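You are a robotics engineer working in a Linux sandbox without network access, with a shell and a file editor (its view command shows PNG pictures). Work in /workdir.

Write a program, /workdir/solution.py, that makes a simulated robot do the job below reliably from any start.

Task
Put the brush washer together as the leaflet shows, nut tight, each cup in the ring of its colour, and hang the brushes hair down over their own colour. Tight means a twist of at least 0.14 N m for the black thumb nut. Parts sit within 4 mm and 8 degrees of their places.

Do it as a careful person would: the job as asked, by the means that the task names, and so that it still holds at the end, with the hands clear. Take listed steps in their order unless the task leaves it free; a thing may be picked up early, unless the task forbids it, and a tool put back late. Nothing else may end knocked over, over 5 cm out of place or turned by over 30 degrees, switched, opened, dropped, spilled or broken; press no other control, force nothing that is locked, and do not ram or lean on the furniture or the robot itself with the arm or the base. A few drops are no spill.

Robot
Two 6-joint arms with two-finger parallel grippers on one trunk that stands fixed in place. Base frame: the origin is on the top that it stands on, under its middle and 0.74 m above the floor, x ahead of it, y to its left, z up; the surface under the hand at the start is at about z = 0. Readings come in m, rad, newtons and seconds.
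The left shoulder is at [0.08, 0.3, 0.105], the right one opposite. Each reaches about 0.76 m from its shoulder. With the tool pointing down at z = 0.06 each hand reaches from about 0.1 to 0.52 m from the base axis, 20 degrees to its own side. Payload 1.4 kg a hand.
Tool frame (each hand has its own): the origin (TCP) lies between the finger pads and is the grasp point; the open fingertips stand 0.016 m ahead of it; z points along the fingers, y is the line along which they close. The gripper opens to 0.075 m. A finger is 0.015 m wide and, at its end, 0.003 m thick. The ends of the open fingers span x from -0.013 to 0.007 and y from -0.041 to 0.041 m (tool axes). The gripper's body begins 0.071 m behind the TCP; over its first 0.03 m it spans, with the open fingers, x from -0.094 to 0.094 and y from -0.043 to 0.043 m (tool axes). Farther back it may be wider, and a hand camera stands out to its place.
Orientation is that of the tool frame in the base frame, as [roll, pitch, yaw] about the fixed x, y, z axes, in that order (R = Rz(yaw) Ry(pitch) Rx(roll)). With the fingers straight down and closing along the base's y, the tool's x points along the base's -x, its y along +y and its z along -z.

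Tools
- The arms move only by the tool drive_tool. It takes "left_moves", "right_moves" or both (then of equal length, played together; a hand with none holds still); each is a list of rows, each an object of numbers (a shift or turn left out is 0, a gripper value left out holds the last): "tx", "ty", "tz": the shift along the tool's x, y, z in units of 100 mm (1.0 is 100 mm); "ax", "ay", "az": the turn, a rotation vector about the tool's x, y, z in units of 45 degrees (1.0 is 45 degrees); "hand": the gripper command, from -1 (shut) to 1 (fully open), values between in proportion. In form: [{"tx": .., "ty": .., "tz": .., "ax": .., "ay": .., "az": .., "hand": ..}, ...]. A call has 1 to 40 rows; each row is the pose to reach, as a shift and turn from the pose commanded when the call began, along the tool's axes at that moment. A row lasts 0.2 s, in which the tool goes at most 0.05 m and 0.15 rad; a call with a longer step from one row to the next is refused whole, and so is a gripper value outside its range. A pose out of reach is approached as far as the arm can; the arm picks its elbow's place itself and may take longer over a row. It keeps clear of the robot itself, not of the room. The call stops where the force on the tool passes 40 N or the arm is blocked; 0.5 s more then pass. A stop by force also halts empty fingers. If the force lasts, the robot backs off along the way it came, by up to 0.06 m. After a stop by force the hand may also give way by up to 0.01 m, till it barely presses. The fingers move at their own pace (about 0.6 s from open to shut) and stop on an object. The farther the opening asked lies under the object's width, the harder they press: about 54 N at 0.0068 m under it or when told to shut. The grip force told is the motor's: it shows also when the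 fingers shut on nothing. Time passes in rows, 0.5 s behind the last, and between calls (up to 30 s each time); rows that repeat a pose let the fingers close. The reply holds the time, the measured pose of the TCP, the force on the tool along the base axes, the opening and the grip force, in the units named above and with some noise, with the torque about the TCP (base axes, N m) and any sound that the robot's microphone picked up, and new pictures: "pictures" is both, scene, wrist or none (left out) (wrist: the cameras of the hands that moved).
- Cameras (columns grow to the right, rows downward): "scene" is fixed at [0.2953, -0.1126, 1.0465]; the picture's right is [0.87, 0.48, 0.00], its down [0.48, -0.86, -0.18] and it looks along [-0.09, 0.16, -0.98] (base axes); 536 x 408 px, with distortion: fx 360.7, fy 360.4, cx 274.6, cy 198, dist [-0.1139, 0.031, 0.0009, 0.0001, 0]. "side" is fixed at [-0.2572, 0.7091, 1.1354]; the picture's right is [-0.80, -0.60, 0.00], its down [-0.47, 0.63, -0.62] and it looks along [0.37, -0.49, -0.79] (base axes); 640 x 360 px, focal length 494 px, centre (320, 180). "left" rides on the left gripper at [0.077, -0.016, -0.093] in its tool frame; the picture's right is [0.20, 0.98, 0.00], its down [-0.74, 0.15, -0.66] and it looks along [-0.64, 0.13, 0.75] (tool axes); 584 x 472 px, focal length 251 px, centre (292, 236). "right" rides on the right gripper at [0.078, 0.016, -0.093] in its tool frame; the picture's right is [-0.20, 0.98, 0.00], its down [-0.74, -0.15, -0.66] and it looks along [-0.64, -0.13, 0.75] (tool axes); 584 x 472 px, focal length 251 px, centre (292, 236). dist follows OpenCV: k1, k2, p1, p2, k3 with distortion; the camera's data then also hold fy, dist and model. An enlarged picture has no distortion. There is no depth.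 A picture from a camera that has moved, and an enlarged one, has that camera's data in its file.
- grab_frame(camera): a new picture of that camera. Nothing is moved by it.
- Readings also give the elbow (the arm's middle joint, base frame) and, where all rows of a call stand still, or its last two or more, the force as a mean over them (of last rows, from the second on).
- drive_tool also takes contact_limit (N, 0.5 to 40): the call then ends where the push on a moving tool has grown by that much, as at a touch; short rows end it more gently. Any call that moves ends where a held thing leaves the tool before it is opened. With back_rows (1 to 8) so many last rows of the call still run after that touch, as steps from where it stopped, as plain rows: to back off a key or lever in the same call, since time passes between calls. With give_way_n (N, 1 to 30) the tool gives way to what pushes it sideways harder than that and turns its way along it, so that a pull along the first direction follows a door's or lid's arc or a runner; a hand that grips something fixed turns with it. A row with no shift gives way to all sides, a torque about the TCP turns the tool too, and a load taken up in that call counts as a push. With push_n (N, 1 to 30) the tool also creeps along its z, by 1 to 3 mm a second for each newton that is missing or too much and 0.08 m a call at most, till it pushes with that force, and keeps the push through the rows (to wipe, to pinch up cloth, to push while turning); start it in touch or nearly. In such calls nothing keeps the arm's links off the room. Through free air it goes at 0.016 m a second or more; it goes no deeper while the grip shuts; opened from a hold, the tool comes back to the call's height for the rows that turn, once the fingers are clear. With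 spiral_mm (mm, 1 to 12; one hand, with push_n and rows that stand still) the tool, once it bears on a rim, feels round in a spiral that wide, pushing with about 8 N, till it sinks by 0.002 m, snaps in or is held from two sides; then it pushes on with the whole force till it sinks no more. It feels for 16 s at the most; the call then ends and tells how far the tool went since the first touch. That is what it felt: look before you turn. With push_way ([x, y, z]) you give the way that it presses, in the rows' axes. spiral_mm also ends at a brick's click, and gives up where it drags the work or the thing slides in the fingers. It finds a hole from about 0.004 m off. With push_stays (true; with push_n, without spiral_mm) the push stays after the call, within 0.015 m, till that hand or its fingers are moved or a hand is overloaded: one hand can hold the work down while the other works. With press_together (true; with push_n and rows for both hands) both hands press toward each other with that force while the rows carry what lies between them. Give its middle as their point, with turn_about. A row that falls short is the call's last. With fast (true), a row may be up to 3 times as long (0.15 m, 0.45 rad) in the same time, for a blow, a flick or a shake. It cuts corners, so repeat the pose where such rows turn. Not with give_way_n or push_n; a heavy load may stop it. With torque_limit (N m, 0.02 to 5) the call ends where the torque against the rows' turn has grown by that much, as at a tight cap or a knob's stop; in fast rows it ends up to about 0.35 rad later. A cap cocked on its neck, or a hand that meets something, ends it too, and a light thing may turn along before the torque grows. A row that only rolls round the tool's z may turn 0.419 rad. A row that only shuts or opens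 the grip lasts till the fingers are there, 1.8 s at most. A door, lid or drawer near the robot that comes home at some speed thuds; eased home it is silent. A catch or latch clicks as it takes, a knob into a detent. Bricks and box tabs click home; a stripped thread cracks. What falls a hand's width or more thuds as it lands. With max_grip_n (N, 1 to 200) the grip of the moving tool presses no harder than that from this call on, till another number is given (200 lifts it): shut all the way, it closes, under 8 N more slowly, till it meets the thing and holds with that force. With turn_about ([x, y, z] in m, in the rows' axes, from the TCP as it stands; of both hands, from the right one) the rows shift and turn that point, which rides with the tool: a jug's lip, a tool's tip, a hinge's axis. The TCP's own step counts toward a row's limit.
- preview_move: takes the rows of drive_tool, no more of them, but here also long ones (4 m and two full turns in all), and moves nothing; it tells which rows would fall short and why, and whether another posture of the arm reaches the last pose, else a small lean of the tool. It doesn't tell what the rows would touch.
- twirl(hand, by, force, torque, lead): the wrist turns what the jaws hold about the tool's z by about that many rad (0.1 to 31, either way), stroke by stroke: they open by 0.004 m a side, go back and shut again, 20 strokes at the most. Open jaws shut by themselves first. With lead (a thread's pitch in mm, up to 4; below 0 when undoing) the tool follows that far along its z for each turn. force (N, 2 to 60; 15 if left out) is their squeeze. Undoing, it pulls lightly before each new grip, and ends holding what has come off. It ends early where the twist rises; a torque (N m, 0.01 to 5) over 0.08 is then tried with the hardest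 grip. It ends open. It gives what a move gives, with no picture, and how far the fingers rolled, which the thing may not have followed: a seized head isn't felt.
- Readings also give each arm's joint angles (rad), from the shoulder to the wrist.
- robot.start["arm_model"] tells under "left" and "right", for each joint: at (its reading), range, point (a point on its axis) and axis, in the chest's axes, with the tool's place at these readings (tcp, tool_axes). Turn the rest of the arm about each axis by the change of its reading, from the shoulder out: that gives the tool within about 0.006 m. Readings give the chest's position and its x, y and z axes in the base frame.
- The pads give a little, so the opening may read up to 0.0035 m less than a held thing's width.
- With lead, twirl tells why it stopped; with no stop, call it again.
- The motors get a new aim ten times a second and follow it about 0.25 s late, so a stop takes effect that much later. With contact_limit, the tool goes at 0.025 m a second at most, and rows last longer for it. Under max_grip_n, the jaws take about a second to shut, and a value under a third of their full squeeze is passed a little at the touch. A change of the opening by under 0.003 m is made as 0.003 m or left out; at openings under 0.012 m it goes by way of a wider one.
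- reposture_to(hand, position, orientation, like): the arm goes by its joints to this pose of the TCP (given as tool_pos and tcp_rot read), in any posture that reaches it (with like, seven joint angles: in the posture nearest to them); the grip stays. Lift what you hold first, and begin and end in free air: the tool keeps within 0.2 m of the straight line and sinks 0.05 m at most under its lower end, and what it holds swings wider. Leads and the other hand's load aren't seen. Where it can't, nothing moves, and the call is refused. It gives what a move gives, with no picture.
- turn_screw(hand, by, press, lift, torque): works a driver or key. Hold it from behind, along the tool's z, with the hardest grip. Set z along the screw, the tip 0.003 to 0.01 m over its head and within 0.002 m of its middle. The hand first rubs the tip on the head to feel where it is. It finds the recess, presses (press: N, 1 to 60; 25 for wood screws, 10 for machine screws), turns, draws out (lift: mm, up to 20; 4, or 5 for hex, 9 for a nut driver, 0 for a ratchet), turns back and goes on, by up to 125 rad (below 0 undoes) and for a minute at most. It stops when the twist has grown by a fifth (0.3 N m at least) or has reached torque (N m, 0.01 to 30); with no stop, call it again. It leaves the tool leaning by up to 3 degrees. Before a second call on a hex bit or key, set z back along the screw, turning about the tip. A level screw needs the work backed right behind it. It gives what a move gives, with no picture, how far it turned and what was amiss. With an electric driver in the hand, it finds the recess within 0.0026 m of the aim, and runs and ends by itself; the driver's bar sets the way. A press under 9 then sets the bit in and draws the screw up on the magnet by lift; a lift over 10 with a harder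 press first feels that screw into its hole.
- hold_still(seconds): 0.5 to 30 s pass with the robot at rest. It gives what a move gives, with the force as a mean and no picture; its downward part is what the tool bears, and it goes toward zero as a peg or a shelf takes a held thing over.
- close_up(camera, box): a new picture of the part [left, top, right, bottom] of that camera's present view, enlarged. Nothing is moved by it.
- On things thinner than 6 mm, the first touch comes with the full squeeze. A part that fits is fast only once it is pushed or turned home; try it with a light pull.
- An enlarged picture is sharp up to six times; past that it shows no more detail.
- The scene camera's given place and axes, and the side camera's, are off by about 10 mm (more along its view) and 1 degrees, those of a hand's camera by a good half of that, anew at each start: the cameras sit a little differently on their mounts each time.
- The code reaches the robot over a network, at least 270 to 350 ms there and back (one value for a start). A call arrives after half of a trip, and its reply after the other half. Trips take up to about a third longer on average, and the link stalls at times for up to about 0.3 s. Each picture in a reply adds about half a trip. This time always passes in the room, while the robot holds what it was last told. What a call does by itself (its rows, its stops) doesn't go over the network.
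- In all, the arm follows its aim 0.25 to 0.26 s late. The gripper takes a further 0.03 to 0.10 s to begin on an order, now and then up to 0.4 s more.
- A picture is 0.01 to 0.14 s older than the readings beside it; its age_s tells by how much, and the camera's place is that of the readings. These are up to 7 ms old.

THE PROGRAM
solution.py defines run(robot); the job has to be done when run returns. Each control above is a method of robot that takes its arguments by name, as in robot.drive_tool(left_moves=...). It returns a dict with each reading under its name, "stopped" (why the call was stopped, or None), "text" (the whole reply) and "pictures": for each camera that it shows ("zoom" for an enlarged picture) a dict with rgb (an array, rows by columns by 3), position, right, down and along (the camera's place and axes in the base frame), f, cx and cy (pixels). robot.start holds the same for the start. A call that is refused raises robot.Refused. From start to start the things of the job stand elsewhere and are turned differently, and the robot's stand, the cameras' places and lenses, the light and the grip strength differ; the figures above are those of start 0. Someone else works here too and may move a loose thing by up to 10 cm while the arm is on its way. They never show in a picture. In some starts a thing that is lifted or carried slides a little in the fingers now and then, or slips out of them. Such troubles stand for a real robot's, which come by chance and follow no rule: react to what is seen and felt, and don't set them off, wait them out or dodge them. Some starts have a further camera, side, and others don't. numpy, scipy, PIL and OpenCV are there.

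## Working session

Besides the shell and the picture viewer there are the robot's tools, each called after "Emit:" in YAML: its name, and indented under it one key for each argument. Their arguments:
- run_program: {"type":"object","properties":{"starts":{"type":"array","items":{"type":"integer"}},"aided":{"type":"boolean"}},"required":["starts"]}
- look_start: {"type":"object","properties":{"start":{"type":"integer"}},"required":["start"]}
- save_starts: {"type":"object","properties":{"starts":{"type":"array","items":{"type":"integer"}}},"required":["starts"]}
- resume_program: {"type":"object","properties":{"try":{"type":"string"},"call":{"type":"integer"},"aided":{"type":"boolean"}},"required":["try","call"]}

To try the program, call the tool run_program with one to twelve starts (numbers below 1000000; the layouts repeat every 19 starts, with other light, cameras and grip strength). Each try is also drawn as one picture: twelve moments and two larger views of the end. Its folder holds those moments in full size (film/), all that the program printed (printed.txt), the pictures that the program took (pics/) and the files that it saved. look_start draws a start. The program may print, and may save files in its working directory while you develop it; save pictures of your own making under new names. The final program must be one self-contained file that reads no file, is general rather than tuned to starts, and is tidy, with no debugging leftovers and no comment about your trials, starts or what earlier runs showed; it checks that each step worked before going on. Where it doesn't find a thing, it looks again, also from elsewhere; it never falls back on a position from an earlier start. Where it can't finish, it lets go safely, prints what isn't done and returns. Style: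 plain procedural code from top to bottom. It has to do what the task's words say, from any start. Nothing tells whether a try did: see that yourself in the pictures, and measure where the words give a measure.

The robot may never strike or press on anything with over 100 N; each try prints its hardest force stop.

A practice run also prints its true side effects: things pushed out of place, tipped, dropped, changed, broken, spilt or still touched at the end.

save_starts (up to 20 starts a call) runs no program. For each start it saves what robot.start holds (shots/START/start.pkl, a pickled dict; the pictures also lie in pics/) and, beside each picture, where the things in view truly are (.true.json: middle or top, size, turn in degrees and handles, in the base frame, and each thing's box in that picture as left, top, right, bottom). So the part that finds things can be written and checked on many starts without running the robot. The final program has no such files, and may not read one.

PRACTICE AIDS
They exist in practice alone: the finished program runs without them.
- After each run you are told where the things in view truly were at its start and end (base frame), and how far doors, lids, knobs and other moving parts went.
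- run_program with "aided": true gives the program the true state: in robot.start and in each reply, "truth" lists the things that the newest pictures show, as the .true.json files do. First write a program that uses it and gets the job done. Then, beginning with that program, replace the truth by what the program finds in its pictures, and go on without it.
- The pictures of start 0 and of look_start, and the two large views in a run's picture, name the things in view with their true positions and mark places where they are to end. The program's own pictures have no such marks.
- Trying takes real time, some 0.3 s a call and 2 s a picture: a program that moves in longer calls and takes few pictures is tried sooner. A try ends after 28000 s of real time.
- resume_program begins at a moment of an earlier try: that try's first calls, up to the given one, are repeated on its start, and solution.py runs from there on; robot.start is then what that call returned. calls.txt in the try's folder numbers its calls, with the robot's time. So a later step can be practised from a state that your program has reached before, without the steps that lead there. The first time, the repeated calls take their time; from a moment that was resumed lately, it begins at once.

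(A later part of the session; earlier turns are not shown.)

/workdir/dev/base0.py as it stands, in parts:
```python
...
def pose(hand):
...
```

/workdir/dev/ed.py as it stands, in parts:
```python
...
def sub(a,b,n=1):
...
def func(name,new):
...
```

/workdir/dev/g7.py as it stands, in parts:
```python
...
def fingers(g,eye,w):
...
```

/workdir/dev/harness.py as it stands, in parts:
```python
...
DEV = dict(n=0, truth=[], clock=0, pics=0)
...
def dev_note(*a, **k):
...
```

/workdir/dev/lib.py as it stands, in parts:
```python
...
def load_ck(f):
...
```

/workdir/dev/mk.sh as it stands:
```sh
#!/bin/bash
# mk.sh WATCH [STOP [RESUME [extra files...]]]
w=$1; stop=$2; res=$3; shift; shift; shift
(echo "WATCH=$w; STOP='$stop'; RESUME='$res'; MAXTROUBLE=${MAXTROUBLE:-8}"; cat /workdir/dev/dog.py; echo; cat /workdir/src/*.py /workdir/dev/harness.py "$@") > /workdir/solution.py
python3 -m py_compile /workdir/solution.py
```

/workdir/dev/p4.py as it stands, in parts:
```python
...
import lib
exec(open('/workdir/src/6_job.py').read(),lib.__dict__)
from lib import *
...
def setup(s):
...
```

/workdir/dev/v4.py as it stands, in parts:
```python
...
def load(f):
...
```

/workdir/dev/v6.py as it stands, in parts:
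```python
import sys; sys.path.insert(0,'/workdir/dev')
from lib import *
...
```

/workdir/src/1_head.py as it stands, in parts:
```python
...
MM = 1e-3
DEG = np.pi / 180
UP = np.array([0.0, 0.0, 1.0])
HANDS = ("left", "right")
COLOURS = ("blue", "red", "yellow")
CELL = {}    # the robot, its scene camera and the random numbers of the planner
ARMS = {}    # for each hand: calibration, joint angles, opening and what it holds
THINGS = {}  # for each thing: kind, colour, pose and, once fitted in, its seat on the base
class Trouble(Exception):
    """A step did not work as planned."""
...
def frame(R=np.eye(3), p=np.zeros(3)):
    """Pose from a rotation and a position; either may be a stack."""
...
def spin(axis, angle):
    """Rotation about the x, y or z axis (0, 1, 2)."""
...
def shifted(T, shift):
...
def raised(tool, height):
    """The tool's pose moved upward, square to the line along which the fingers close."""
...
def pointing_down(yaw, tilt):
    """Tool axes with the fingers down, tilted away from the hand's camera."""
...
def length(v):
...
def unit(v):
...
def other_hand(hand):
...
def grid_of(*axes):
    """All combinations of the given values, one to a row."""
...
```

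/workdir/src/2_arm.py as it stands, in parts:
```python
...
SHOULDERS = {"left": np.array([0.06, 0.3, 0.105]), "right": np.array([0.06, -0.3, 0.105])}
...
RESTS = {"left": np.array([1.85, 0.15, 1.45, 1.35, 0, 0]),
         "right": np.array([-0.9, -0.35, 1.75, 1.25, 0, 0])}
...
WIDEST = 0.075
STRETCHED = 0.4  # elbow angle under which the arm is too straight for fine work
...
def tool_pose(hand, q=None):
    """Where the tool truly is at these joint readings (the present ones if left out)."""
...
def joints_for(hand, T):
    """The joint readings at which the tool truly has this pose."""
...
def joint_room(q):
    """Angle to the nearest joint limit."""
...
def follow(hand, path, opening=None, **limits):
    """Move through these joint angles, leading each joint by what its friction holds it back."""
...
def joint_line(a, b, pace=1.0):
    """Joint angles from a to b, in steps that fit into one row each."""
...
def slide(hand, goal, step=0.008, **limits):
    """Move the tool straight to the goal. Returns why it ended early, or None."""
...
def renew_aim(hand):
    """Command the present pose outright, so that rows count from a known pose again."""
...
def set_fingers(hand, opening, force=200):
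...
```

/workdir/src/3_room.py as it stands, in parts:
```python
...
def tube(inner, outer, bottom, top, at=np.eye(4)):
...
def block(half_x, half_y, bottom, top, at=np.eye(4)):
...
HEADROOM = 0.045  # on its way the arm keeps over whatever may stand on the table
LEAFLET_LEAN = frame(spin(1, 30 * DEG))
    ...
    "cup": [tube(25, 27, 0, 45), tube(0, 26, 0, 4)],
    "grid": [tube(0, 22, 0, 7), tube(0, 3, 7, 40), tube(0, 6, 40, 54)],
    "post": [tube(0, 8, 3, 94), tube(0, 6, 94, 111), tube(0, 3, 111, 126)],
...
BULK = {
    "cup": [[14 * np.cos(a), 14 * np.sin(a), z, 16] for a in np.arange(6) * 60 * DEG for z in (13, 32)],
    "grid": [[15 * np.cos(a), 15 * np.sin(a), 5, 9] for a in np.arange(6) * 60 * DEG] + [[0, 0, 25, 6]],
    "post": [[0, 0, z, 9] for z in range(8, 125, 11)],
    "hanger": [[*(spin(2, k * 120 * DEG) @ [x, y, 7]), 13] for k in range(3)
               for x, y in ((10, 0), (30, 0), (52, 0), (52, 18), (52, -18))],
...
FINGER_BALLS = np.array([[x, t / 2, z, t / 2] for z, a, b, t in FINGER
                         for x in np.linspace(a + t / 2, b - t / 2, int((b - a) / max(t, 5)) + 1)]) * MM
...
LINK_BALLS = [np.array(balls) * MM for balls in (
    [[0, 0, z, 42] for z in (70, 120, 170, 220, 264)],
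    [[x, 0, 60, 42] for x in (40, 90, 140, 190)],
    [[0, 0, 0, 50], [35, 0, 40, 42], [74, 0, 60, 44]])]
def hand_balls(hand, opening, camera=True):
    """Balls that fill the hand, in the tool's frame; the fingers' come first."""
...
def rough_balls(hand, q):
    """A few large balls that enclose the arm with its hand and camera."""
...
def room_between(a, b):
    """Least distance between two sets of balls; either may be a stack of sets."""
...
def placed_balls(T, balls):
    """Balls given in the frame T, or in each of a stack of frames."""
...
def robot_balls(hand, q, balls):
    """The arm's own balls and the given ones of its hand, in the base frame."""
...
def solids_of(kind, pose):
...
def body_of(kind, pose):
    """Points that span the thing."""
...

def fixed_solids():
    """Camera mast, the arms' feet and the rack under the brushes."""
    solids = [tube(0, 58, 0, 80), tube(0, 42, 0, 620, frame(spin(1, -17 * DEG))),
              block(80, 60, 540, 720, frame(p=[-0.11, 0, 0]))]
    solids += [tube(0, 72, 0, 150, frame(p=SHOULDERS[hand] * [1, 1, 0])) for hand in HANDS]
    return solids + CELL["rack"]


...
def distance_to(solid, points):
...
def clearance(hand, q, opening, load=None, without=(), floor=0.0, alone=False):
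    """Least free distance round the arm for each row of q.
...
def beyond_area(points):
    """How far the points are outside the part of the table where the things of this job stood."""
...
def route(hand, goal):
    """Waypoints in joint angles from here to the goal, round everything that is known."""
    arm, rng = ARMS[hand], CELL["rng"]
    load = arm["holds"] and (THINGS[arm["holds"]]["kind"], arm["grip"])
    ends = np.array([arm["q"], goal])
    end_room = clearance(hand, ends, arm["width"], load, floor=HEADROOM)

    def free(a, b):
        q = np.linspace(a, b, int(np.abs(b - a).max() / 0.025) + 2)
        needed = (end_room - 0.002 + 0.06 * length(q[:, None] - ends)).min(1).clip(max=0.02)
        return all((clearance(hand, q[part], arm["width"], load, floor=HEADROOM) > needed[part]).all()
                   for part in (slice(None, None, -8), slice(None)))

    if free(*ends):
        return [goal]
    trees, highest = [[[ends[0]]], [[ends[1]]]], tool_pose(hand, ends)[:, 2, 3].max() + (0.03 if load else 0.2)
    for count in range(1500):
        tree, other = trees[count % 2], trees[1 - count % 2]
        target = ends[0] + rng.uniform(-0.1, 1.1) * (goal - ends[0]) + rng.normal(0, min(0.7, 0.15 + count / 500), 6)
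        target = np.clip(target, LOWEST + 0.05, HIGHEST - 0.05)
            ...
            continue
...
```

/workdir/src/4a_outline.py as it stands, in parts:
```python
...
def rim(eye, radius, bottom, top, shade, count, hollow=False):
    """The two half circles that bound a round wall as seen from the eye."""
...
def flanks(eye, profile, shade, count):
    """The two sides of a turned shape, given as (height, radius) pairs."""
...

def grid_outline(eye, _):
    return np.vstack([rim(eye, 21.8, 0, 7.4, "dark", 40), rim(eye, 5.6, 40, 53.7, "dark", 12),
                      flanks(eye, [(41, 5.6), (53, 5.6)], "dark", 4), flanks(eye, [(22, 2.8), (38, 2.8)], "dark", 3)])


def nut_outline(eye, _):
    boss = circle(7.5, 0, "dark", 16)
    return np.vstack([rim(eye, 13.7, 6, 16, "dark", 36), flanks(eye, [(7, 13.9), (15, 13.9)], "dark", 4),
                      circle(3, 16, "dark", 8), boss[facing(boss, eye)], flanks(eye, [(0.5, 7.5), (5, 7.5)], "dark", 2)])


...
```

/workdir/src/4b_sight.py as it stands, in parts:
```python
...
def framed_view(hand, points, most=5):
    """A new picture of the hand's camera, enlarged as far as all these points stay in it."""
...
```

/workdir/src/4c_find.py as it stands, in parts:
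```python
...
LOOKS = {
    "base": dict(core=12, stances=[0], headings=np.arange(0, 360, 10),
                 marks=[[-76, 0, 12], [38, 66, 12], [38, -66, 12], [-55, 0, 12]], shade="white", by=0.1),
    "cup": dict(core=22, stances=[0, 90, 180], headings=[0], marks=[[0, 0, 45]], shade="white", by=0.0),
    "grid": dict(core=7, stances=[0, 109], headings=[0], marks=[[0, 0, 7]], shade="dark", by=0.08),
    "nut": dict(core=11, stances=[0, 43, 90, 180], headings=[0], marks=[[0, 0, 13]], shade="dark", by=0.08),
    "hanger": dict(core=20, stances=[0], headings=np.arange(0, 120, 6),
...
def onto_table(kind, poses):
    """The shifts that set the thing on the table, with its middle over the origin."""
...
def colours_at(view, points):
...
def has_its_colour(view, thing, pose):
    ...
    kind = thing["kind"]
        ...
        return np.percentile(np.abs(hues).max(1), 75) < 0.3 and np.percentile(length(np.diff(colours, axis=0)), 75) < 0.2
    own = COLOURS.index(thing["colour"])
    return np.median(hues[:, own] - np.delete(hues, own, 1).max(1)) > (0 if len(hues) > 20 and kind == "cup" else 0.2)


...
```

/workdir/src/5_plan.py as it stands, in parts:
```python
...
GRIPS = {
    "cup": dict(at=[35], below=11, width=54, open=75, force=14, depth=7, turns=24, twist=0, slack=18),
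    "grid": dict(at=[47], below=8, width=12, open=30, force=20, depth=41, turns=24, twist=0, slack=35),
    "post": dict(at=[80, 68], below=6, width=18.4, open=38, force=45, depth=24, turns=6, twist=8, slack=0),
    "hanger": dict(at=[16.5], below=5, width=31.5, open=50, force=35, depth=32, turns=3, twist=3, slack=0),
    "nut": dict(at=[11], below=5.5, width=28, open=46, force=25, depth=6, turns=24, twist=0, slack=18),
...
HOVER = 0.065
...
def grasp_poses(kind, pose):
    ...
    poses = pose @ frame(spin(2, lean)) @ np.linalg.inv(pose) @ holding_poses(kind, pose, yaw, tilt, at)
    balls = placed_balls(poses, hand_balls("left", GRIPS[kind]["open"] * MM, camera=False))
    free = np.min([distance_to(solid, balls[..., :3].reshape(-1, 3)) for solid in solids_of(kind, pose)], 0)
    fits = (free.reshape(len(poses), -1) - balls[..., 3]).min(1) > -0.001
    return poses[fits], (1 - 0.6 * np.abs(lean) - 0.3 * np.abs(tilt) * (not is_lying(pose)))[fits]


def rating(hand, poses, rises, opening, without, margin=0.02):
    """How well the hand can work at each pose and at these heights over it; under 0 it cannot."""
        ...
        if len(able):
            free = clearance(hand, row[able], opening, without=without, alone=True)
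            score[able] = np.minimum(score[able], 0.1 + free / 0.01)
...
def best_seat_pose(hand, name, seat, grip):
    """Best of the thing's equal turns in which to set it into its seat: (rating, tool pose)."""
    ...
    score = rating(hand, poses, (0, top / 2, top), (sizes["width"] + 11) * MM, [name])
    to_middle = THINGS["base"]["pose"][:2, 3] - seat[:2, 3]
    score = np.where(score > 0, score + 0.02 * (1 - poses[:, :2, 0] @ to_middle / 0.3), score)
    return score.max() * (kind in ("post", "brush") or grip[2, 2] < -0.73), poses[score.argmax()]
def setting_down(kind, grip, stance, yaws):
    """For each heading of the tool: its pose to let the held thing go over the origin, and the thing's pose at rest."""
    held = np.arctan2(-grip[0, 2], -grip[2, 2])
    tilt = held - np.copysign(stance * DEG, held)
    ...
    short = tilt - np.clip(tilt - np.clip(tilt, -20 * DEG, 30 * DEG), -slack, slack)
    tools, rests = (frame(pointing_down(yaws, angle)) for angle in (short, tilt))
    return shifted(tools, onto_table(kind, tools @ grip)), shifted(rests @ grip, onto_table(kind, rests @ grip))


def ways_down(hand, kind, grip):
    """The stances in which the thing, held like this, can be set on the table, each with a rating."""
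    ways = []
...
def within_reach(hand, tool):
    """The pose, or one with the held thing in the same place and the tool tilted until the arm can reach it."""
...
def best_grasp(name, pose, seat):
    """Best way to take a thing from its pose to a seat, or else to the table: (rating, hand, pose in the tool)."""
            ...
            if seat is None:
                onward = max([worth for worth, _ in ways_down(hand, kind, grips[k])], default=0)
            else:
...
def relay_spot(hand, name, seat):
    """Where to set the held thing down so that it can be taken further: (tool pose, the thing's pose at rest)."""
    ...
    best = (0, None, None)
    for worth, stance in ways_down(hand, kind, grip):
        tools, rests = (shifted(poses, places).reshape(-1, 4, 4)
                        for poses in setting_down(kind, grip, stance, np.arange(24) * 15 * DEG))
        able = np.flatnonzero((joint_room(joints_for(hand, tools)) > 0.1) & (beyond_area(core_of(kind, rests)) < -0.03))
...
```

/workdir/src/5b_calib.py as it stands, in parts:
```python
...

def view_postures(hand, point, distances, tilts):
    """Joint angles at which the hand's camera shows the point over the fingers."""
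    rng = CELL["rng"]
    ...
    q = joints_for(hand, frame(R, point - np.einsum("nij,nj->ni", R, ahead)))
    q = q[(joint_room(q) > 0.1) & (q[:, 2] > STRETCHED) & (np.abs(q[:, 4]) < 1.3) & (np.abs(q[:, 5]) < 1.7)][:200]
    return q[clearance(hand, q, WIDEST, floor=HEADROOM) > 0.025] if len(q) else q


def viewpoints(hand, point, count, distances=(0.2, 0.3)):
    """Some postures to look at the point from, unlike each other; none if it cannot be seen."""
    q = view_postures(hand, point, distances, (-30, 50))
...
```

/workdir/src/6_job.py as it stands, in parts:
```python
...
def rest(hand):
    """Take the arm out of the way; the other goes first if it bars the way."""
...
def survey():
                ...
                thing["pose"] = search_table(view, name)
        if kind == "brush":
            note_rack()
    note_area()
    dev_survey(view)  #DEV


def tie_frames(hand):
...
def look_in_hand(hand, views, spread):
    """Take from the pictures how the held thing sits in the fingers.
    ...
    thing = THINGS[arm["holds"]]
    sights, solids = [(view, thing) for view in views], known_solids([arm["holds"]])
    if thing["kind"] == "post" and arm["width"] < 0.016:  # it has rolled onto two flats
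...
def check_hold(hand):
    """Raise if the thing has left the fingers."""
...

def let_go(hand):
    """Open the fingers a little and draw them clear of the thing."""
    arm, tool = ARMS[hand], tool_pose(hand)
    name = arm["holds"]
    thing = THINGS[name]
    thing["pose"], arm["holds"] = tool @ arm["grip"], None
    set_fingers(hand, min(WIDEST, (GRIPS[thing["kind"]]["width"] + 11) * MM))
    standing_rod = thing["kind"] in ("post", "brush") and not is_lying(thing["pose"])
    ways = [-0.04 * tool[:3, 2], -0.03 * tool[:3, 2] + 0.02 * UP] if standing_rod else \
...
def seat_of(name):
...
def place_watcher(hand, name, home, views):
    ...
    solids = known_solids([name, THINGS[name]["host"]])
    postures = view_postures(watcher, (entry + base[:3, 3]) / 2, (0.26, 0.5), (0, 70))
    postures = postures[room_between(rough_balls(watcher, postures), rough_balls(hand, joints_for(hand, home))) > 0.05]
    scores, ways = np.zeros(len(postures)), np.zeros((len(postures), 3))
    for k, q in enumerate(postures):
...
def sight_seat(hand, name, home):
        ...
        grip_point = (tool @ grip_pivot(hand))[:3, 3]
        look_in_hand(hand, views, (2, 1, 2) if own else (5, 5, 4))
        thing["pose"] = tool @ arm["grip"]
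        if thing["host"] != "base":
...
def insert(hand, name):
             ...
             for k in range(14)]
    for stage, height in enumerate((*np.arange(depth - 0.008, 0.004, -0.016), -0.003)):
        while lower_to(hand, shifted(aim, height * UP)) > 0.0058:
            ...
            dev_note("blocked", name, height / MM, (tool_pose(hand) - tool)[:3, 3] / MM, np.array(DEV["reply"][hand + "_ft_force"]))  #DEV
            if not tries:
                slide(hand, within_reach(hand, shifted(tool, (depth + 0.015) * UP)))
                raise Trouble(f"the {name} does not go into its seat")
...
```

```bash
cd /workdir; cp -r src /tmp/src_026; cat dev/ed.py; cat > /tmp/e.py <<'EOF'
import sys; sys.path.insert(0,'/workdir/dev')
from ed import *
func('3_room.py','fixed_solids','''def fixed_solids():
    """Camera mast and the arms' feet, as wide as the robot itself keeps clear of them."""
    solids = [tube(0, 58, 0, 80), tube(0, 42, 0, 620, frame(spin(1, -17 * DEG))),
              block(80, 60, 540, 720, frame(p=[-0.11, 0, 0]))]
    return solids + [tube(0, 72, 0, 150, frame(p=SHOULDERS[hand] * [1, 1, 0])) for hand in HANDS]
''')
func('3_room.py','known_solids','''def loose_solids(without=()):
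    """The things of the job and the rack under the brushes."""
    solids = list(CELL["rack"])
    for name, thing in THINGS.items():
        if thing["pose"] is not None and name not in without:
            solids += solids_of(thing["kind"], thing["pose"])
    return solids


def known_solids(without=()):
    return fixed_solids() + loose_solids(without)
''')
func('3_room.py','clearance','''def room_for(balls, solids):
    """Least distance from each set of balls to the solids, up to a few centimetres."""
    centres, free = balls[..., :3].reshape(-1, 3), np.full(balls[..., 3].size, 0.08)
    for solid in solids:
        at, _, size = solid
        offset = centres - at[:3, 3]
        near = np.flatnonzero(np.einsum("ij,ij->i", offset, offset) < (np.hypot(size[:2].max() * 1.5, size[3]) + 0.07) ** 2)
        free[near] = np.minimum(free[near], distance_to(solid, centres[near]))
    return (free.reshape(balls.shape[:-1]) - balls[..., 3]).min(-1)


def clearances(hand, q, opening, load=None, without=(), floor=0.0, alone=False):
    """For each row of q, the free distances round the arm: to the things, the floor, the rest of the room,
    the robot's stand, the arm itself and the other arm.

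    load: kind and pose in the tool of what it carries. alone: the other arm will be at rest.
    """
    balls = hand_balls(hand, opening)
    if load:
        balls = np.concatenate([balls, placed_balls(load[1], np.array(BULK[load[0]]) * MM)])
    body = robot_balls(hand, q, balls)
    upper_arm, rest_of_arm = np.split(body, [len(LINK_BALLS[0])], 1)
    palm = body[:, 2 * len(FINGER_BALLS) - len(balls):]
    room = [block(10, 1000, 0, 1000, frame(p=[0.71, 0, 0]))]
    if THINGS["leaflet"]["pose"] is not None:  # a second leaflet stands to the right of it
        room.append(block(60, 500, 0, 300, THINGS["leaflet"]["pose"] @ frame(p=[0, -0.7, 0]) @ LEAFLET_LEAN @ frame(p=[0.05, 0, 0])))
    over_others = (np.maximum(palm[..., 2] - 0.03, 0.06 - beyond_area(palm)) - palm[..., 3]).min(1)
    other = other_hand(hand)
    beside = rough_balls(other, RESTS[other] if alone else ARMS[other]["q"])
    return np.stack([room_for(rest_of_arm, loose_solids(without)), (body[..., 2] - body[..., 3]).min(1) - floor,
                     np.minimum(room_for(body, room), over_others), room_for(rest_of_arm, fixed_solids()),
                     room_between(palm, np.concatenate([upper_arm, rest_of_arm[:, :2]], 1)) - 0.008,
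                     room_between(rough_balls(hand, q), beside) - 0.025], -1)


def present_clearances(hand, q, floor=0.0):
    """The same for the hand as it is, with what it holds."""
    arm = ARMS[hand]
    return clearances(hand, q, arm["width"], arm["holds"] and (THINGS[arm["holds"]]["kind"], arm["grip"]), floor=floor)
''')
sub('3_room.py','''    load = arm["holds"] and (THINGS[arm["holds"]]["kind"], arm["grip"])
    ends = np.array([arm["q"], goal])
    end_room = clearance(hand, ends, arm["width"], load, floor=HEADROOM)

    def free(a, b):
        q = np.linspace(a, b, int(np.abs(b - a).max() / 0.025) + 2)
        needed = (end_room - 0.002 + 0.06 * length(q[:, None] - ends)).min(1).clip(max=0.02)
        return all((clearance(hand, q[part], arm["width"], load, floor=HEADROOM) > needed[part]).all()
                   for part in (slice(None, None, -8), slice(None)))
''','''    ends = np.array([arm["q"], goal])
    end_room = present_clearances(hand, ends, HEADROOM)
    margins = np.array([20, 20, 20, 12, 12, 20]) * MM

    def free(a, b):
        q = np.linspace(a, b, int(np.abs(b - a).max() / 0.025) + 2)
        needed = (end_room - 0.002 + 0.06 * length(q[:, None] - ends)[..., None]).min(1).clip(max=margins)
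        return all((present_clearances(hand, q[part], HEADROOM) > needed[part]).all()
                   for part in (slice(None, None, -8), slice(None)))
''')
sub('3_room.py','(0.03 if load else 0.2)','(0.03 if arm["holds"] else 0.2)')
sub('3_room.py','''    for count in range(1500):
        tree, other''','''    for count in range(1500):
        margins *= 0.9994
        tree, other''')
func('3_room.py','travel','''def draw_clear(hand):
    """Move the hand straight up or back from between the things, by the way that passes them widest."""
    slopes, sizes = grid_of([0, 0.3, 0.5, 0.7, 1], [0.02, 0.04, 0.065, 0.1]).T
    for _ in range(3):
        tool = tool_pose(hand)
        ways = sizes[:, None] * unit(np.outer(slopes, UP) - np.outer(1 - slopes, tool[:3, 2]))
        q = joints_for(hand, shifted(tool, ways[:, None] * np.linspace(0, 1, 13)[:, None]))
        free = present_clearances(hand, np.nan_to_num(q).reshape(-1, 6)).reshape(*q.shape[:2], -1)
        nearer = (np.minimum(free[:, :1] - 0.001, 0.004) - free).max((1, 2)).clip(0)
        scores = free[..., 0].clip(max=0.02).mean(1) - 0.05 * sizes - 5 * nearer + joint_room(q).min(1).clip(max=0)
        best = scores.argmax()
        dev_note("clear", hand, slopes[best], sizes[best] / MM, free[best, [0, -1]].ravel() / MM)  #DEV
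        stop = slide(hand, shifted(tool, ways[best]), 0.01)
        if present_clearances(hand, ARMS[hand]["q"][None])[0, 0] > 0.008:
            return
        if stop:
            slopes, sizes = slopes[slopes != slopes[best]], sizes[slopes != slopes[best]]


def travel(hand, goal, opening=None):
    """Go to these joint angles through free air, setting the fingers on the way."""
    arm = ARMS[hand]
    if joint_room(goal) < -0.06:
        raise Trouble("the pose is out of reach")
    arm["watches"] = False
    if present_clearances(hand, arm["q"][None])[0, 0] < 0.005:
        draw_clear(hand)
    if not arm["aim_known"]:
        renew_aim(hand)
    path = [arm["q"]]
    for waypoint in route(hand, goal):
        line = joint_line(path[-1], waypoint, 0.75 if arm["holds"] else 1.0)
        path += [*line, waypoint]
    stop = follow(hand, path[1:], opening)
    if stop:
        reached = length(np.array(path) - arm["q"]).argmin()
        follow(hand, path[reached::-1][:5])
        THINGS["base"]["lost"] = True
    for each in HANDS:
        check_hold(each)
    if stop:
        raise Trouble(f"the {hand} arm was stopped on its way: {stop}")
''')
sub('5_plan.py','free = clearance(hand, row[able], opening, without=without, alone=True)','free = clearances(hand, row[able], opening, without=without, alone=True).min(1)')
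func('6_job.py','let_go','''def let_go(hand):
    """Open the fingers a little and draw them clear of the thing."""
    arm = ARMS[hand]
    thing = THINGS[arm["holds"]]
    thing["pose"], arm["holds"] = tool_pose(hand) @ arm["grip"], None
    set_fingers(hand, min(WIDEST, (GRIPS[thing["kind"]]["width"] + 11) * MM))
    draw_clear(hand)
''')
sub('5b_calib.py','''    q = q[(joint_room(q) > 0.1) & (q[:, 2] > STRETCHED) & (np.abs(q[:, 4]) < 1.3) & (np.abs(q[:, 5]) < 1.7)][:200]
    return q[clearance(hand, q, WIDEST, floor=HEADROOM) > 0.025] if len(q) else q
''','''    q = q[(joint_room(q) > 0.1) & (q[:, 2] > STRETCHED) & (np.abs(q[:, 4]) < 1.3) & (np.abs(q[:, 5]) < 1.7)]
    other = other_hand(hand)
    for posture in (ARMS[other]["q"], *other_postures):
        q = q[room_between(rough_balls(hand, q), rough_balls(other, posture)) > 0.05]
    return q[:200][clearances(hand, q[:200], WIDEST, floor=HEADROOM).min(1) > 0.02] if len(q) else q
''')
sub('5b_calib.py','''def view_postures(hand, point, distances, tilts):
    """Joint angles at which the hand's camera shows the point over the fingers."""''','''def view_postures(hand, point, distances, tilts, other_postures=()):
    """Joint angles at which the hand's camera shows the point over the fingers, clear of the other arm."""''')
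sub('6_job.py','''(0.26, 0.5), (0, 70))
    postures = postures[room_between(rough_balls(watcher, postures), rough_balls(hand, joints_for(hand, home))) > 0.05]
''','''(0.26, 0.52), (0, 75), [joints_for(hand, home)])
''')
EOF
python3 /tmp/e.py; grep -n "clearance(" src/*.py dev/*.py | head
```

```text
import glob
def sub(a,b,n=1):
    F=[f for f in sorted(glob.glob('/workdir/src/*.py')) if a in open(f).read()]
    assert len(F)==1,(F,a); s=open(F[0]).read(); assert n==0 or s.count(a)==n,(s.count(a),a); open(F[0],'w').write(s.replace(a,b))
def between(a,b,new):
    """replace from the start of a up to (not including) b"""
    F=[f for f in sorted(glob.glob('/workdir/src/*.py')) if a in open(f).read()]
    assert len(F)==1,(F,a); s=open(F[0]).read(); i=s.index(a); j=s.index(b,i+1) if b else len(s); open(F[0],'w').write(s[:i]+new+s[j:])
def func(name,new):
    F=[f for f in sorted(glob.glob('/workdir/src/*.py')) if f'\ndef {name}(' in open(f).read()]
    assert len(F)==1,(F,name); s=open(F[0]).read(); i=s.index(f'\ndef {name}(')+1; j=s.find('\n\n\n',i); j=len(s) if j<0 else j+3
    open(F[0],'w').write(s[:i]+(new.strip('\n')+'\n\n\n' if new.strip() else '')+s[j:])
src/3_room.py:151:def clearance(hand, q, opening, load=None, without=(), floor=0.0, alone=False):
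src/3_room.py:192:    end_room = clearance(hand, ends, arm["width"], load, floor=HEADROOM)
src/3_room.py:197:        return all((clearance(hand, q[part], arm["width"], load, floor=HEADROOM) > needed[part]).all()
src/5_plan.py:57:            free = clearance(hand, row[able], opening, without=without, alone=True)
src/5b_calib.py:29:    return q[clearance(hand, q, WIDEST, floor=HEADROOM) > 0.025] if len(q) else q
dev/p5.py:11:            print(round(tilts[k]/DEG),q[0],joint_room(q),clearance('left',np.nan_to_num(q),.024,without=[n],alone=True)*1000)
dev/p7.py:24:                    q=np.array([joints_for('left',shifted(D@poses[j],r*D[:3,2])) for r in (0,.055)]); print('   ',lean,round(tl[j]/DEG),q[0],q[1],clearance('left',np.nan_to_num(q),.024,without=[n],alone=True)*1000)Traceback (most recent call last):
  File "/tmp/e.py", line 3, in <module>
    func('3_room.py','fixed_solids','''def fixed_solids():
    ~~~~^^^^^^^^^^^^^^^^^^^^^^^^^^^^^^^^^^^^^^^^^^^^^^^^^^
        """Camera mast and the arms' feet, as wide as the robot itself keeps clear of them."""
        ^^^^^^^^^^^^^^^^^^^^^^^^^^^^^^^^^^^^^^^^^^^^^^^^^^^^^^^^^^^^^^^^^^^^^^^^^^^^^^^^^^^^^^
    ...<2 lines>...
        return solids + [tube(0, 72, 0, 150, frame(p=SHOULDERS[hand] * [1, 1, 0])) for hand in HANDS]
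        ^^^^^^^^^^^^^^^^^^^^^^^^^^^^^^^^^^^^^^^^^^^^^^^^^^^^^^^^^^^^^^^^^^^^^^^^^^^^^^^^^^^^^^^^^^^^^
    ''')
    ^^^^
TypeError: func() takes 2 positional arguments but 3 were given
```

```bash
cd /workdir; sed -i -E "s/^(func|sub)\('[0-9a-z]+_[a-z]+\.py',/\1(/" /tmp/e.py; python3 /tmp/e.py; cat > /tmp/e.py <<'EOF'
import sys; sys.path.insert(0,'/workdir/dev')
from ed import *
# outlines
func('grid_outline','''def grid_outline(eye, _):
    return np.vstack([rim(eye, 22, 0.2, 5.8, "dark", 40), flanks(eye, [(0, 22), (6, 22)], "dark", 2),
                      rim(eye, 5.8, 40, 52.7, "dark", 12), flanks(eye, [(41, 5.8), (52, 5.8)], "dark", 4),
                      flanks(eye, [(22, 2.7), (38, 2.7)], "dark", 3)])
''')
sub('rim(eye, 13.7, 6, 16, "dark", 36), flanks(eye, [(7, 13.9), (15, 13.9)], "dark", 4)','rim(eye, 13.9, 6, 16, "dark", 36), flanks(eye, [(7, 14), (15, 14)], "dark", 4)')
sub('"grid": [tube(0, 22, 0, 7), tube(0, 3, 7, 40)','"grid": [tube(0, 22, 0, 6), tube(0, 3, 6, 40)')
sub('width=12, open=30, force=20','width=12, open=30, force=45')
# grasps: the closed fingers must not meet other parts of the thing
sub('''    balls = placed_balls(poses, hand_balls("left", GRIPS[kind]["open"] * MM, camera=False))
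    free = np.min([distance_to(solid, balls[..., :3].reshape(-1, 3)) for solid in solids_of(kind, pose)], 0)
    fits = (free.reshape(len(poses), -1) - balls[..., 3]).min(1) > -0.001
''','''    balls = placed_balls(poses, hand_balls("left", (GRIPS[kind]["width"] + 2) * MM, camera=False))
    along = 0.003 * pose[:3, 2] * (kind == "brush")  # its collar has to stay clear of the fingers
    fits = room_for(balls, solids_of(kind, shifted(pose, along))) > -0.001
''')
# laying down: the fingers may stand out a little under the thing
sub('''    tools, rests = (frame(pointing_down(yaws, angle)) for angle in (short, tilt))
    return shifted(tools, onto_table(kind, tools @ grip)), shifted(rests @ grip, onto_table(kind, rests @ grip))
''','''    tools, rests = (frame(pointing_down(yaws, angle)) for angle in (short, tilt))
    tools = shifted(tools, onto_table(kind, tools @ grip))
    balls = placed_balls(tools, hand_balls("left", GRIPS[kind]["width"] * MM, camera=False))
    drop = (0.001 + balls[..., 3] - balls[..., 2]).max().clip(0)
    return shifted(tools, drop * UP), shifted(rests @ grip, onto_table(kind, rests @ grip)), drop
''')
sub('''    """For each heading of the tool: its pose to let the held thing go over the origin, and the thing's pose at rest."""''',
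'''    """For each heading of the tool: its pose to let the held thing go over the origin, and the thing's pose
    at rest; and how far the thing has to drop because the fingers meet the table first."""''')
func('ways_down','''def ways_down(kind, grip):
    """The stances in which the thing, held like this, can be set on the table, each with a rating."""
    ways = []
    for rank, stance in enumerate(LOOKS[kind]["stances"]):
        tool, _, drop = setting_down(kind, grip, stance, 0.0)
        if drop < 0.006 and tool[2, 2] < -0.55:
            ways.append((0.3 ** rank * tool[2, 2] ** 2 * (1 - 100 * drop), stance))
    return sorted(ways)[::-1]
''')
sub('ways_down(hand, kind, grips[k])','ways_down(kind, grips[k])')
sub('in ways_down(hand, kind, grip):','in ways_down(kind, grip):')
sub('for poses in setting_down(kind, grip, stance, np.arange(24) * 15 * DEG))','for poses in setting_down(kind, grip, stance, np.arange(24) * 15 * DEG)[:2])')
sub('stances=[0, 43, 90, 180]','stances=[0, 180, 90, 43]')
# close view of the held thing
sub('''        look_in_hand(hand, views, (2, 1, 2) if own else (5, 5, 4))
''','''        close = [framed_view(hand, body_of(thing["kind"], thing["pose"]))] if own else []
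        look_in_hand(hand, views + close, (2, 1, 2) if own else (5, 5, 4))
''')
sub('enumerate((*np.arange(depth - 0.008, 0.004, -0.016), -0.003))','enumerate((*np.arange(depth - 0.01, 0.004, -0.015), -0.003))')
sub('''            if not tries:
                slide(hand, within''','''            if not tries or kind == "grid" and 0.012 < lifted[2] < depth - 0.002:  # halfway in, it must be askew
                slide(hand, within''')
sub('''    own = COLOURS.index(thing["colour"])
''','''    if kind == "brush":
        sideways = 0.01 * unit(np.cross(pose[:3, 2], view["pose"][:3, 3] - pose[:3, 3]))
        if min(np.median(length(colours - colours_at(view, spots + side * sideways))) for side in (-1, 1)) < 0.15:
            return False
    own = COLOURS.index(thing["colour"])
''')
EOF
python3 /tmp/e.py; cd dev; cat v5.py; OMP_NUM_THREADS=1 timeout 550 python3 p8.py 0 1 2 3 4 5 6 7 8 9 > /tmp/a.txt & OMP_NUM_THREADS=1 timeout 550 python3 p8.py 10 11 12 13 14 15 16 17 18 > /tmp/b.txt; wait; cat /tmp/a.txt /tmp/b.txt
```

```text
# survey on stored scene views: post (or all) against truth
import sys; sys.path.insert(0,'/workdir/dev')
from lib import *
import lib; lib.dev_note=lambda *a,**k: print("   ",*[round(x,2) if isinstance(x,float) else x for x in a])
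for f in sys.argv[1:]:
    s=int(f.split('start')[1].split('/')[0])%19; d=pickle.load(open(f,'rb')); blank()
    v=unpack(d['view'] if 'view' in d else d['scene']); T=truths(s)
    base=search_table(v,'base',unknown_height=True); sight=base[:3,3]-v['pose'][:3,3]; v['pose']=shifted(v['pose'],-sight*base[2,3]/sight[2])
    THINGS['leaflet']['pose']=find_leaflet(v)
    for kind in ("base","cup","grid","hanger","brush","post","nut"):
        for n,t in THINGS.items():
            t.setdefault('seated',False)
        for n,t in THINGS.items():
            if t['kind']==kind: CAND.clear(); t['pose']=search_table(v,n); t['c']=[float(round(c[2],2)) for c in CAND]
        if kind=='brush': note_rack()
    e=THINGS['base']['pose'][:3,3]-T['base']['pose'][:3,3]; out=[]
    for n,t in THINGS.items():
        if n=='leaflet': continue
        if t['pose'] is None: out.append(n+' MISSING'+str(t['c'])); continue
        err=min(length(t['pose'][:3,3]-e-u['pose'][:3,3]) for u in T.values() if u['kind']==t['kind'] and u['colour']==t['colour'])/MM
        if err>8 or n=='post': out.append(f"{n} {err:.0f} {t['c']}")
    print(f,out,flush=True)
0 cR87 cR87 cR95 gL95 gL82 gR87 pL35 hL91 nL62 bL81(-30,-0) bL90(-15,0) bL92(-15,0) bL89(-15,0) bL74(-30,-0) bL92(-15,0) 2s
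1 cL91 cR87 cL99 gL95 gL91 gR91 pL2 hL91 nL60 bL81(-30,0) bL91(-15,-0) bL92(-15,-0) bL90(-15,-0) bL79(-30,0) bL82(-20,-0) 2s
2 cL93 cL82 cL99 gL82 gL90 gR87 [post relay 31] hL87 nL60 [brush relay 17] bL75(-15,-0) bL44(-14,24) bL44(-14,-24) [brush relay 17] bL18(-8,-36) 2s
3 cL95 cL99 cL99 gL91 gL84 gL87 pL34 hL82 nL58 bL78(30,0) bL80(10,-0) bL86(-15,0) bL75(-30,-0) bL85(-25,-0) bL93(-15,0) 3s
4 cL99 cR99 cR99 gR87 gR87 gR10 pR36 hL91 nR60 bL52(-24,12) bL2(-4,-36) bL94(-15,-0) [brush relay 22] bL80(-30,0) bL32(-14,24) 2s
5 cR99 cR99 cL99 gL95 gR87 gR95 pR18 hL91 nL7 bR15(-5,-24) bL28(-9,-24) bL94(-15,-0) bL5(-4,-36) bL43(-23,24) [brush relay 45] 3s
6 cL93 cR82 cL99 gL95 gR82 gL95 [post relay 31] hL82 nL62 bL80(-30,-0) bL90(-15,0) bL94(-15,0) bL91(-15,0) bL80(-30,-0) bL92(-15,0) 2s
7 cL99 cL96 cL99 gL91 gL82 gR82 [post relay 31] hL75 nL62 bL13(-16,-36) bL85(-20,0) [brush relay 67] bL85(-25,0) bL0(-12,-36) bL89(-15,0) 2s
8 cL99 cR93 cR99 gL90 gR87 gR91 [post relay 31] hL82 nL62 bR37(-9,-24) bL90(-20,-0) bL91(-15,-0) bL92(-15,-0) bR49(-5,-24) bL70(-15,-12) 2s
9 cR91 cR93 cR95 gR87 gL95 gR95 pR35 hL82 nR60 bL80(-35,-0) bL85(-25,0) bL89(-15,-0) bL88(-15,-0) bL81(-30,0) bL94(-15,-0) 2s
10 cL99 cL82 cL99 gL91 [grid relay 8] gR91 [post relay 31] hL91 nL62 bL67(-25,-0) bL88(-15,0) bL92(-15,0) bL92(-15,0) bL78(-30,-0) bL88(-15,0) 2s
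11 cL93 cR87 cR99 gR87 gL87 gR91 [post relay 31] hL82 nR58 bL54(-29,12) bL72(-15,-12) bL85(-25,-0) bL22(-5,-0) bL81(-30,0) bL34(-18,24) 2s
12 cL87 cR86 cR95 gL82 gL95 gR87 [post relay 31] hL91 nL62 bL75(-30,0) bL85(-15,0) bL83(-25,-0) bL92(-15,0) bL81(-30,0) bL91(-15,0) 2s
13 cL99 cR93 cR99 gL87 gR87 gR95 [post relay 31] hL91 nL62 bL43(-23,24) bL5(-4,-36) bL94(-15,-0) [brush relay 18] bL80(-30,0) bL24(-9,24) 2s
14 cL87 cR87 cL99 gL82 gR82 gR91 [post relay 31] hL87 nL62 bR20(-4,-36) bL91(-15,-0) bL90(-20,-0) bL92(-15,-0) bR39(-5,-24) bL83(-15,-0) 3s
15 cR83 cL99 cL99 gL82 gR82 gR91 [post relay 31] hL82 nR58 bL81(-40,0) bL91(-15,-0) bL92(-15,-0) bL86(-15,-0) bL79(-35,-0) bL92(-15,-0) 3s
16 cL99 cL87 cL99 gL91 gL82 gL82 [post relay 31] hL91 nR58 bL6(-16,36) bL44(-14,-24) bL89(-15,0) bL13(-8,-36) bL50(-24,12) bR2(-4,-36) 2s
17 cL82 cR87 cL99 gL82 gL91 gR91 pL0 hL87 nR58 bL81(-30,0) bL85(-25,-0) bL94(-15,-0) bL88(-15,-0) bL76(-30,0) bL89(-15,-0) 2s
18 cL93 cL87 cL99 gL95 gL91 gR82 pL36 hL91 nL62 bL71(-35,0) bL83(5,-0) bL14(-12,-36) bL89(-20,0) bL42(-23,-24) bL92(-15,0) 2s
```

```bash
cd /workdir/dev; F=$(ls ../runs/026_*/s*_survey.pkl); OMP_NUM_THREADS=1 timeout 550 python3 v5.py $(echo $F | cut -d' ' -f1-4) > /tmp/a.txt 2>&1 & OMP_NUM_THREADS=1 timeout 550 python3 v5.py $(echo $F | cut -d' ' -f5-8) > /tmp/b.txt 2>&1; wait; cat /tmp/a.txt /tmp/b.txt | cut -c1-400; OMP_NUM_THREADS=1 python3 h5.py grid | head -2; OMP_NUM_THREADS=1 python3 h5.py nut
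```

```text
../runs/026_start1/s0013_survey.pkl ['post 1 [0.87]']
../runs/026_start10/s0013_survey.pkl ['post 2 [0.89]']
../runs/026_start11/s0013_survey.pkl ['post 4 [0.92]']
../runs/026_start2/s0013_survey.pkl ['post 2 [0.71, 0.52, 0.69, 0.4]']
../runs/026_start4/s0013_survey.pkl ['post 1 [0.85]']
../runs/026_start5/s0013_survey.pkl ['post 2 [0.9]']
../runs/026_start6/s0013_survey.pkl ['post 0 [0.9]']
../runs/026_start7/s0013_survey.pkl ['blue brush 2 MISSING[0.34, 0.26]', 'red brush 2 MISSING[0.51, 0.45, 0.41, 0.4, 0.33, 0.32, 0.41, 0.34, 0.3]', 'post 1 [0.85]']
35
now 0.921 [-2.67 -1.92 -0.95  0.69  1.73] 1.07
9
now 0.962 [-4.12 -2.51 -1.64 -0.5   1.29] 1.32
```

```bash
cd /workdir/dev; cat > p9.py <<'EOF'
from p4 import *
import lib
lib.dev_note=lambda *a,**k: print('   ',*a)
def fake_slide(hand,goal,step=0,**k): ARMS[hand]['q']=joints_for(hand,goal)
lib.slide=fake_slide
setup(0)
for f,h in (('026_start5/ck0483','left'),):
    load_ck('/workdir/runs/'+f+'.pkl'); print(present_clearances(h,ARMS[h]['q'][None])*1e3)
    t=time.time(); draw_clear(h); print(time.time()-t); t=time.time(); print(route(h,RESTS[h]),time.time()-t)
load_ck(sorted(glob.glob('/workdir/runs/026_start10/ck*'))[-1]); t=time.time(); relay_spot('left','post',seat_of('post')); print(time.time()-t)
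# whole layouts: retreat and routes from each seat
for s in map(int,sys.argv[1:]):
    setup(s); lib.dev_note=lambda *a,**k: out.append(a[2:]) if a[0]=='route' else out.append((a[2].item(),a[3].item(),a[4][[0,6]].round().tolist())) if a[0]=='clear' else 0
    for n,t in THINGS.items():
        if not t['host']: continue
        out=[]; t0=time.time(); S=seat_of(n); sc,h,g=best_grasp(n,t['pose'],S)
        if h:
          try:
            k=t['kind']; a=ARMS[h]; q=joints_for(h,raised(t['pose']@np.linalg.inv(g),HOVER)); route(h,q); a.update(q=q,holds=n,grip=g,width=GRIPS[k]['width']*MM); t['pose']=None
            tool=best_seat_pose(h,n,S,g)[1]; q=joints_for(h,within_reach(h,shifted(tool,(GRIPS[k]['depth']*MM+.02)*UP)))
            if present_clearances(h,a['q'][None])[0,0]<.005: out.append('LOW'); draw_clear(h)
            route(h,q); a.update(q=joints_for(h,tool),holds=None,width=(GRIPS[k]['width']+11)*MM); t.update(pose=S,seated=True); draw_clear(h); route(h,RESTS[h])
          except Trouble as e: out.append(str(e).upper())
          ARMS[h].update(q=RESTS[h],holds=None)
        t.update(pose=S,seated=True); print(s,n,h,out,'%.0fs'%(time.time()-t0))
EOF
OMP_NUM_THREADS=1 timeout 550 python3 p9.py 5 16
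```

```text
[[  4.32  63.31  30.   -11.15  74.81  58.48]]
    clear left 0.3 20.0 [  4.32  63.31  30.   -11.15  74.81  58.48  11.5   69.55  30.   -10.45  63.21  57.42]
0.1075742244720459
    route left 1054 3
[array([-1.68, -0.13,  2.13,  1.36,  1.21,  1.19]), array([-0.92, -0.9 ,  1.94,  1.28,  0.46,  1.12]), array([1.85, 0.15, 1.45, 1.35, 0.  , 0.  ])] 6.897209167480469
    relay post 0.06213367082002869 [194.09 -43.17   8.  ] [-0.26  0.97  0.  ]
3.7917041778564453
5 blue cup right [(18, 3), (0.0, 65.0, [5.0, 30.0])] 0s
5 red cup right [(30, 3), (0.0, 65.0, [5.0, 30.0])] 0s
5 yellow cup left [(11, 2), (0.0, 100.0, [5.0, 30.0])] 0s
5 grid for the blue cup left [(22, 2), (0.5, 100.0, [6.0, 30.0])] 0s
5 grid for the red cup right [(24, 2), (0.0, 65.0, [6.0, 30.0])] 0s
5 grid for the yellow cup right [(10, 2), (0.5, 100.0, [6.0, 30.0])] 0s
5 post right [(209, 2), (0.0, 65.0, [7.0, 30.0])] 1s
5 hanger left [(35, 2), (0.3, 65.0, [4.0, 30.0])] 1s
5 nut left [(1, 2), (0.0, 65.0, [6.0, 30.0])] 0s
5 first blue brush right [(4, 2), (3, 3), (0.0, 65.0, [6.0, 30.0]), (12, 2)] 1s
5 second blue brush left [(11, 2), (0.0, 40.0, [6.0, 30.0])] 1s
5 first red brush left [(3, 2), (0.0, 65.0, [6.0, 30.0])] 1s
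5 second red brush left [(174, 5), (1.0, 20.0, [5.0, 6.0]), (0.7, 40.0, [6.0, 11.0]), (890, 2)] 8s
5 first yellow brush left [(16, 2), (128, 4), (0.0, 65.0, [6.0, 30.0]), (37, 3)] 2s
5 second yellow brush None [] 0s
16 blue cup left [(51, 3), (0.0, 100.0, [5.0, 30.0])] 1s
16 red cup left [(141, 2), (1.0, 100.0, [6.0, 30.0])] 1s
16 yellow cup left [(0, 2), (0.0, 100.0, [5.0, 30.0])] 0s
16 grid for the blue cup left [(17, 3), (0.0, 65.0, [6.0, 30.0])] 1s
16 grid for the red cup left [(9, 2), (0.0, 65.0, [6.0, 30.0])] 0s
16 grid for the yellow cup left [(75, 2), (0.0, 65.0, [6.0, 30.0])] 1s
16 post None [] 0s
16 hanger left [(21, 2), (0.3, 65.0, [4.0, 30.0])] 1s
16 nut right [(11, 2), (0.0, 65.0, [6.0, 30.0])] 0s
16 first blue brush left [(5, 2), (52, 3), (0.0, 65.0, [2.0, 30.0])] 1s
16 second blue brush left [(10, 2), (0.0, 65.0, [6.0, 30.0])] 1s
16 first red brush left [(3, 3), (0.0, 65.0, [6.0, 30.0])] 1s
16 second red brush left [(106, 3), (0.5, 40.0, [6.0, 17.0]), (187, 4)] 3s
16 first yellow brush left [(75, 5), (0.0, 65.0, [6.0, 30.0]), (114, 2)] 1s
16 second yellow brush right [(65, 2), (143, 3), (0.3, 65.0, [6.0, 30.0]), (2, 2)] 1s
```

```bash
cd /workdir; cat > /tmp/e.py <<'EOF'
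import sys; sys.path.insert(0,'/workdir/dev')
from ed import *
sub('rim(eye, 22, 0.2, 5.8, "dark", 40)','rim(eye, 22, 0.1, 5.9, "dark", 40)')
sub('rim(eye, 5.8, 40, 52.7, "dark", 12)','rim(eye, 5.8, 40, 52.8, "dark", 12)')
sub('rim(eye, 13.9, 6, 16, "dark", 36)','rim(eye, 14, 6, 16, "dark", 36)')
sub('[0.02, 0.04, 0.065, 0.1]).T','[0.02, 0.04, 0.065, 0.09, 0.12]).T')
sub('''        scores = free[..., 0].clip(max=0.02).mean(1) - 0.05 * sizes''','''        wide = free[..., 0].clip(max=0.02)
        scores = wide.mean(1) / 2 + wide[:, -1] - 0.05 * sizes''')
sub('''    to_middle = THINGS["base"]["pose"][:2, 3] - seat[:2, 3]
''','''    if kind in ("post", "brush"):  # better with room to draw the hand back
        back = rating(hand, poses @ frame(p=[0, 0, -0.03]), [0.0], (sizes["width"] + 11) * MM, [name])
        score = np.where(back > 0, score, 0.3 * score)
    to_middle = THINGS["base"]["pose"][:2, 3] - seat[:2, 3]
''')
EOF
python3 /tmp/e.py; cd dev; OMP_NUM_THREADS=1 timeout 550 python3 p9.py 5 16 4 13 2 7 | grep -v "cup\|hanger\|nut"
```

```text
[[  4.32  63.31  30.   -11.15  74.81  58.48]]
    clear left 0.5 40.0 [  4.32  63.31  30.   -11.15  74.81  58.48  19.05  86.02  30.   -12.95  55.41  52.36]
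0.0933828353881836
    route left 226 3
[array([-1.69, -0.01,  2.14,  1.46,  1.31,  0.82]), array([-1.36, -0.63,  2.4 ,  1.37,  1.11,  1.15]), array([1.85, 0.15, 1.45, 1.35, 0.  , 0.  ])] 1.3958954811096191
    relay post 0.06213367082002869 [194.09 -43.17   8.  ] [-0.26  0.97  0.  ]
4.483141899108887
5 post right [(209, 2), (0.0, 65.0, [7.0, 30.0])] 1s
5 first blue brush right [(4, 2), (3, 3), (0.0, 65.0, [6.0, 30.0]), (12, 2)] 1s
5 second blue brush left [(11, 2), (0.0, 40.0, [6.0, 30.0])] 0s
5 first red brush left [(3, 2), (0.0, 65.0, [6.0, 30.0])] 0s
5 second red brush left [(174, 5), (1.0, 120.0, [5.0, 30.0]), (8, 2)] 2s
5 first yellow brush left [(6, 2), (143, 5), (0.0, 65.0, [6.0, 30.0]), (30, 2)] 2s
5 second yellow brush None [] 0s
16 post None [] 0s
16 first blue brush left [(5, 2), (52, 3), (0.0, 65.0, [2.0, 30.0])] 1s
16 second blue brush left [(10, 2), (0.0, 65.0, [6.0, 30.0])] 1s
16 first red brush left [(3, 3), (0.0, 65.0, [6.0, 30.0])] 1s
16 second red brush left [(106, 3), (0.5, 40.0, [6.0, 17.0]), (187, 4)] 3s
16 first yellow brush left [(75, 5), (0.0, 65.0, [6.0, 30.0]), (114, 2)] 2s
16 second yellow brush right [(65, 2), (143, 3), (0.3, 65.0, [6.0, 30.0]), (2, 2)] 2s
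4 post right [(193, 2), (0.0, 65.0, [7.0, 30.0])] 1s
4 first blue brush left [(62, 3), (0.0, 65.0, [6.0, 30.0])] 1s
4 second blue brush left [(1, 2), (0.0, 40.0, [4.0, 29.0])] 0s
4 first red brush left [(22, 5), (0.0, 65.0, [6.0, 30.0])] 1s
4 second red brush None [] 0s
4 first yellow brush left [(59, 3), (0.0, 65.0, [6.0, 30.0]), (87, 3)] 1s
4 second yellow brush left [(193, 4), (1.0, 120.0, [6.0, 30.0]), (24, 2)] 2s
13 post None [] 0s
13 first blue brush left [(59, 3), (0.0, 65.0, [6.0, 30.0])] 1s
13 second blue brush left [(20, 2), (1.0, 120.0, [5.0, 30.0])] 1s
13 first red brush left [(35, 3), (0.0, 40.0, [6.0, 29.0])] 1s
13 second red brush None [] 0s
13 first yellow brush left [(57, 3), (0.0, 65.0, [6.0, 30.0]), (123, 3)] 2s
13 second yellow brush left [(125, 4), (0.7, 65.0, [6.0, 18.0]), (472, 2)] 4s
2 post None [] 0s
2 first blue brush None [] 0s
2 second blue brush left [(14, 3), (0.0, 40.0, [6.0, 29.0])] 0s
2 first red brush left [(92, 2), (0.0, 65.0, [6.0, 30.0])] 1s
2 second red brush left [(175, 3), (0.0, 40.0, [6.0, 29.0]), (112, 3)] 2s
2 first yellow brush None [] 0s
2 second yellow brush left [(249, 4), (0.5, 40.0, [6.0, 17.0]), (100, 3)] 2s
7 post None [] 0s
7 first blue brush left [(0, 2), (14, 2), (0.0, 40.0, [6.0, 30.0])] 1s
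7 second blue brush left [(15, 2), (0.0, 65.0, [6.0, 30.0])] 1s
7 first red brush None [] 0s
7 second red brush left [(188, 3), (0.0, 40.0, [6.0, 27.0]), (85, 4)] 2s
7 first yellow brush left [(134, 4), (0.0, 65.0, [1.0, 30.0]), (135, 2)] 3s
7 second yellow brush left [(196, 3), (0.0, 40.0, [6.0, 29.0]), (124, 3)] 2s
```

```bash
cd /workdir; cp -r src /tmp/src_027; MAXTROUBLE=14 dev/mk.sh 5400 "" ""; cat dev/dog.py
```

```text
import os as _o; _o.environ["OMP_NUM_THREADS"]="1"; _o.environ["OPENBLAS_NUM_THREADS"]="1"
import signal as _signal, os as _os
def _watchdog(*a):
    print('WATCHDOG', flush=True); _os._exit(3)
_signal.signal(_signal.SIGALRM, _watchdog); _signal.alarm(WATCH)
```

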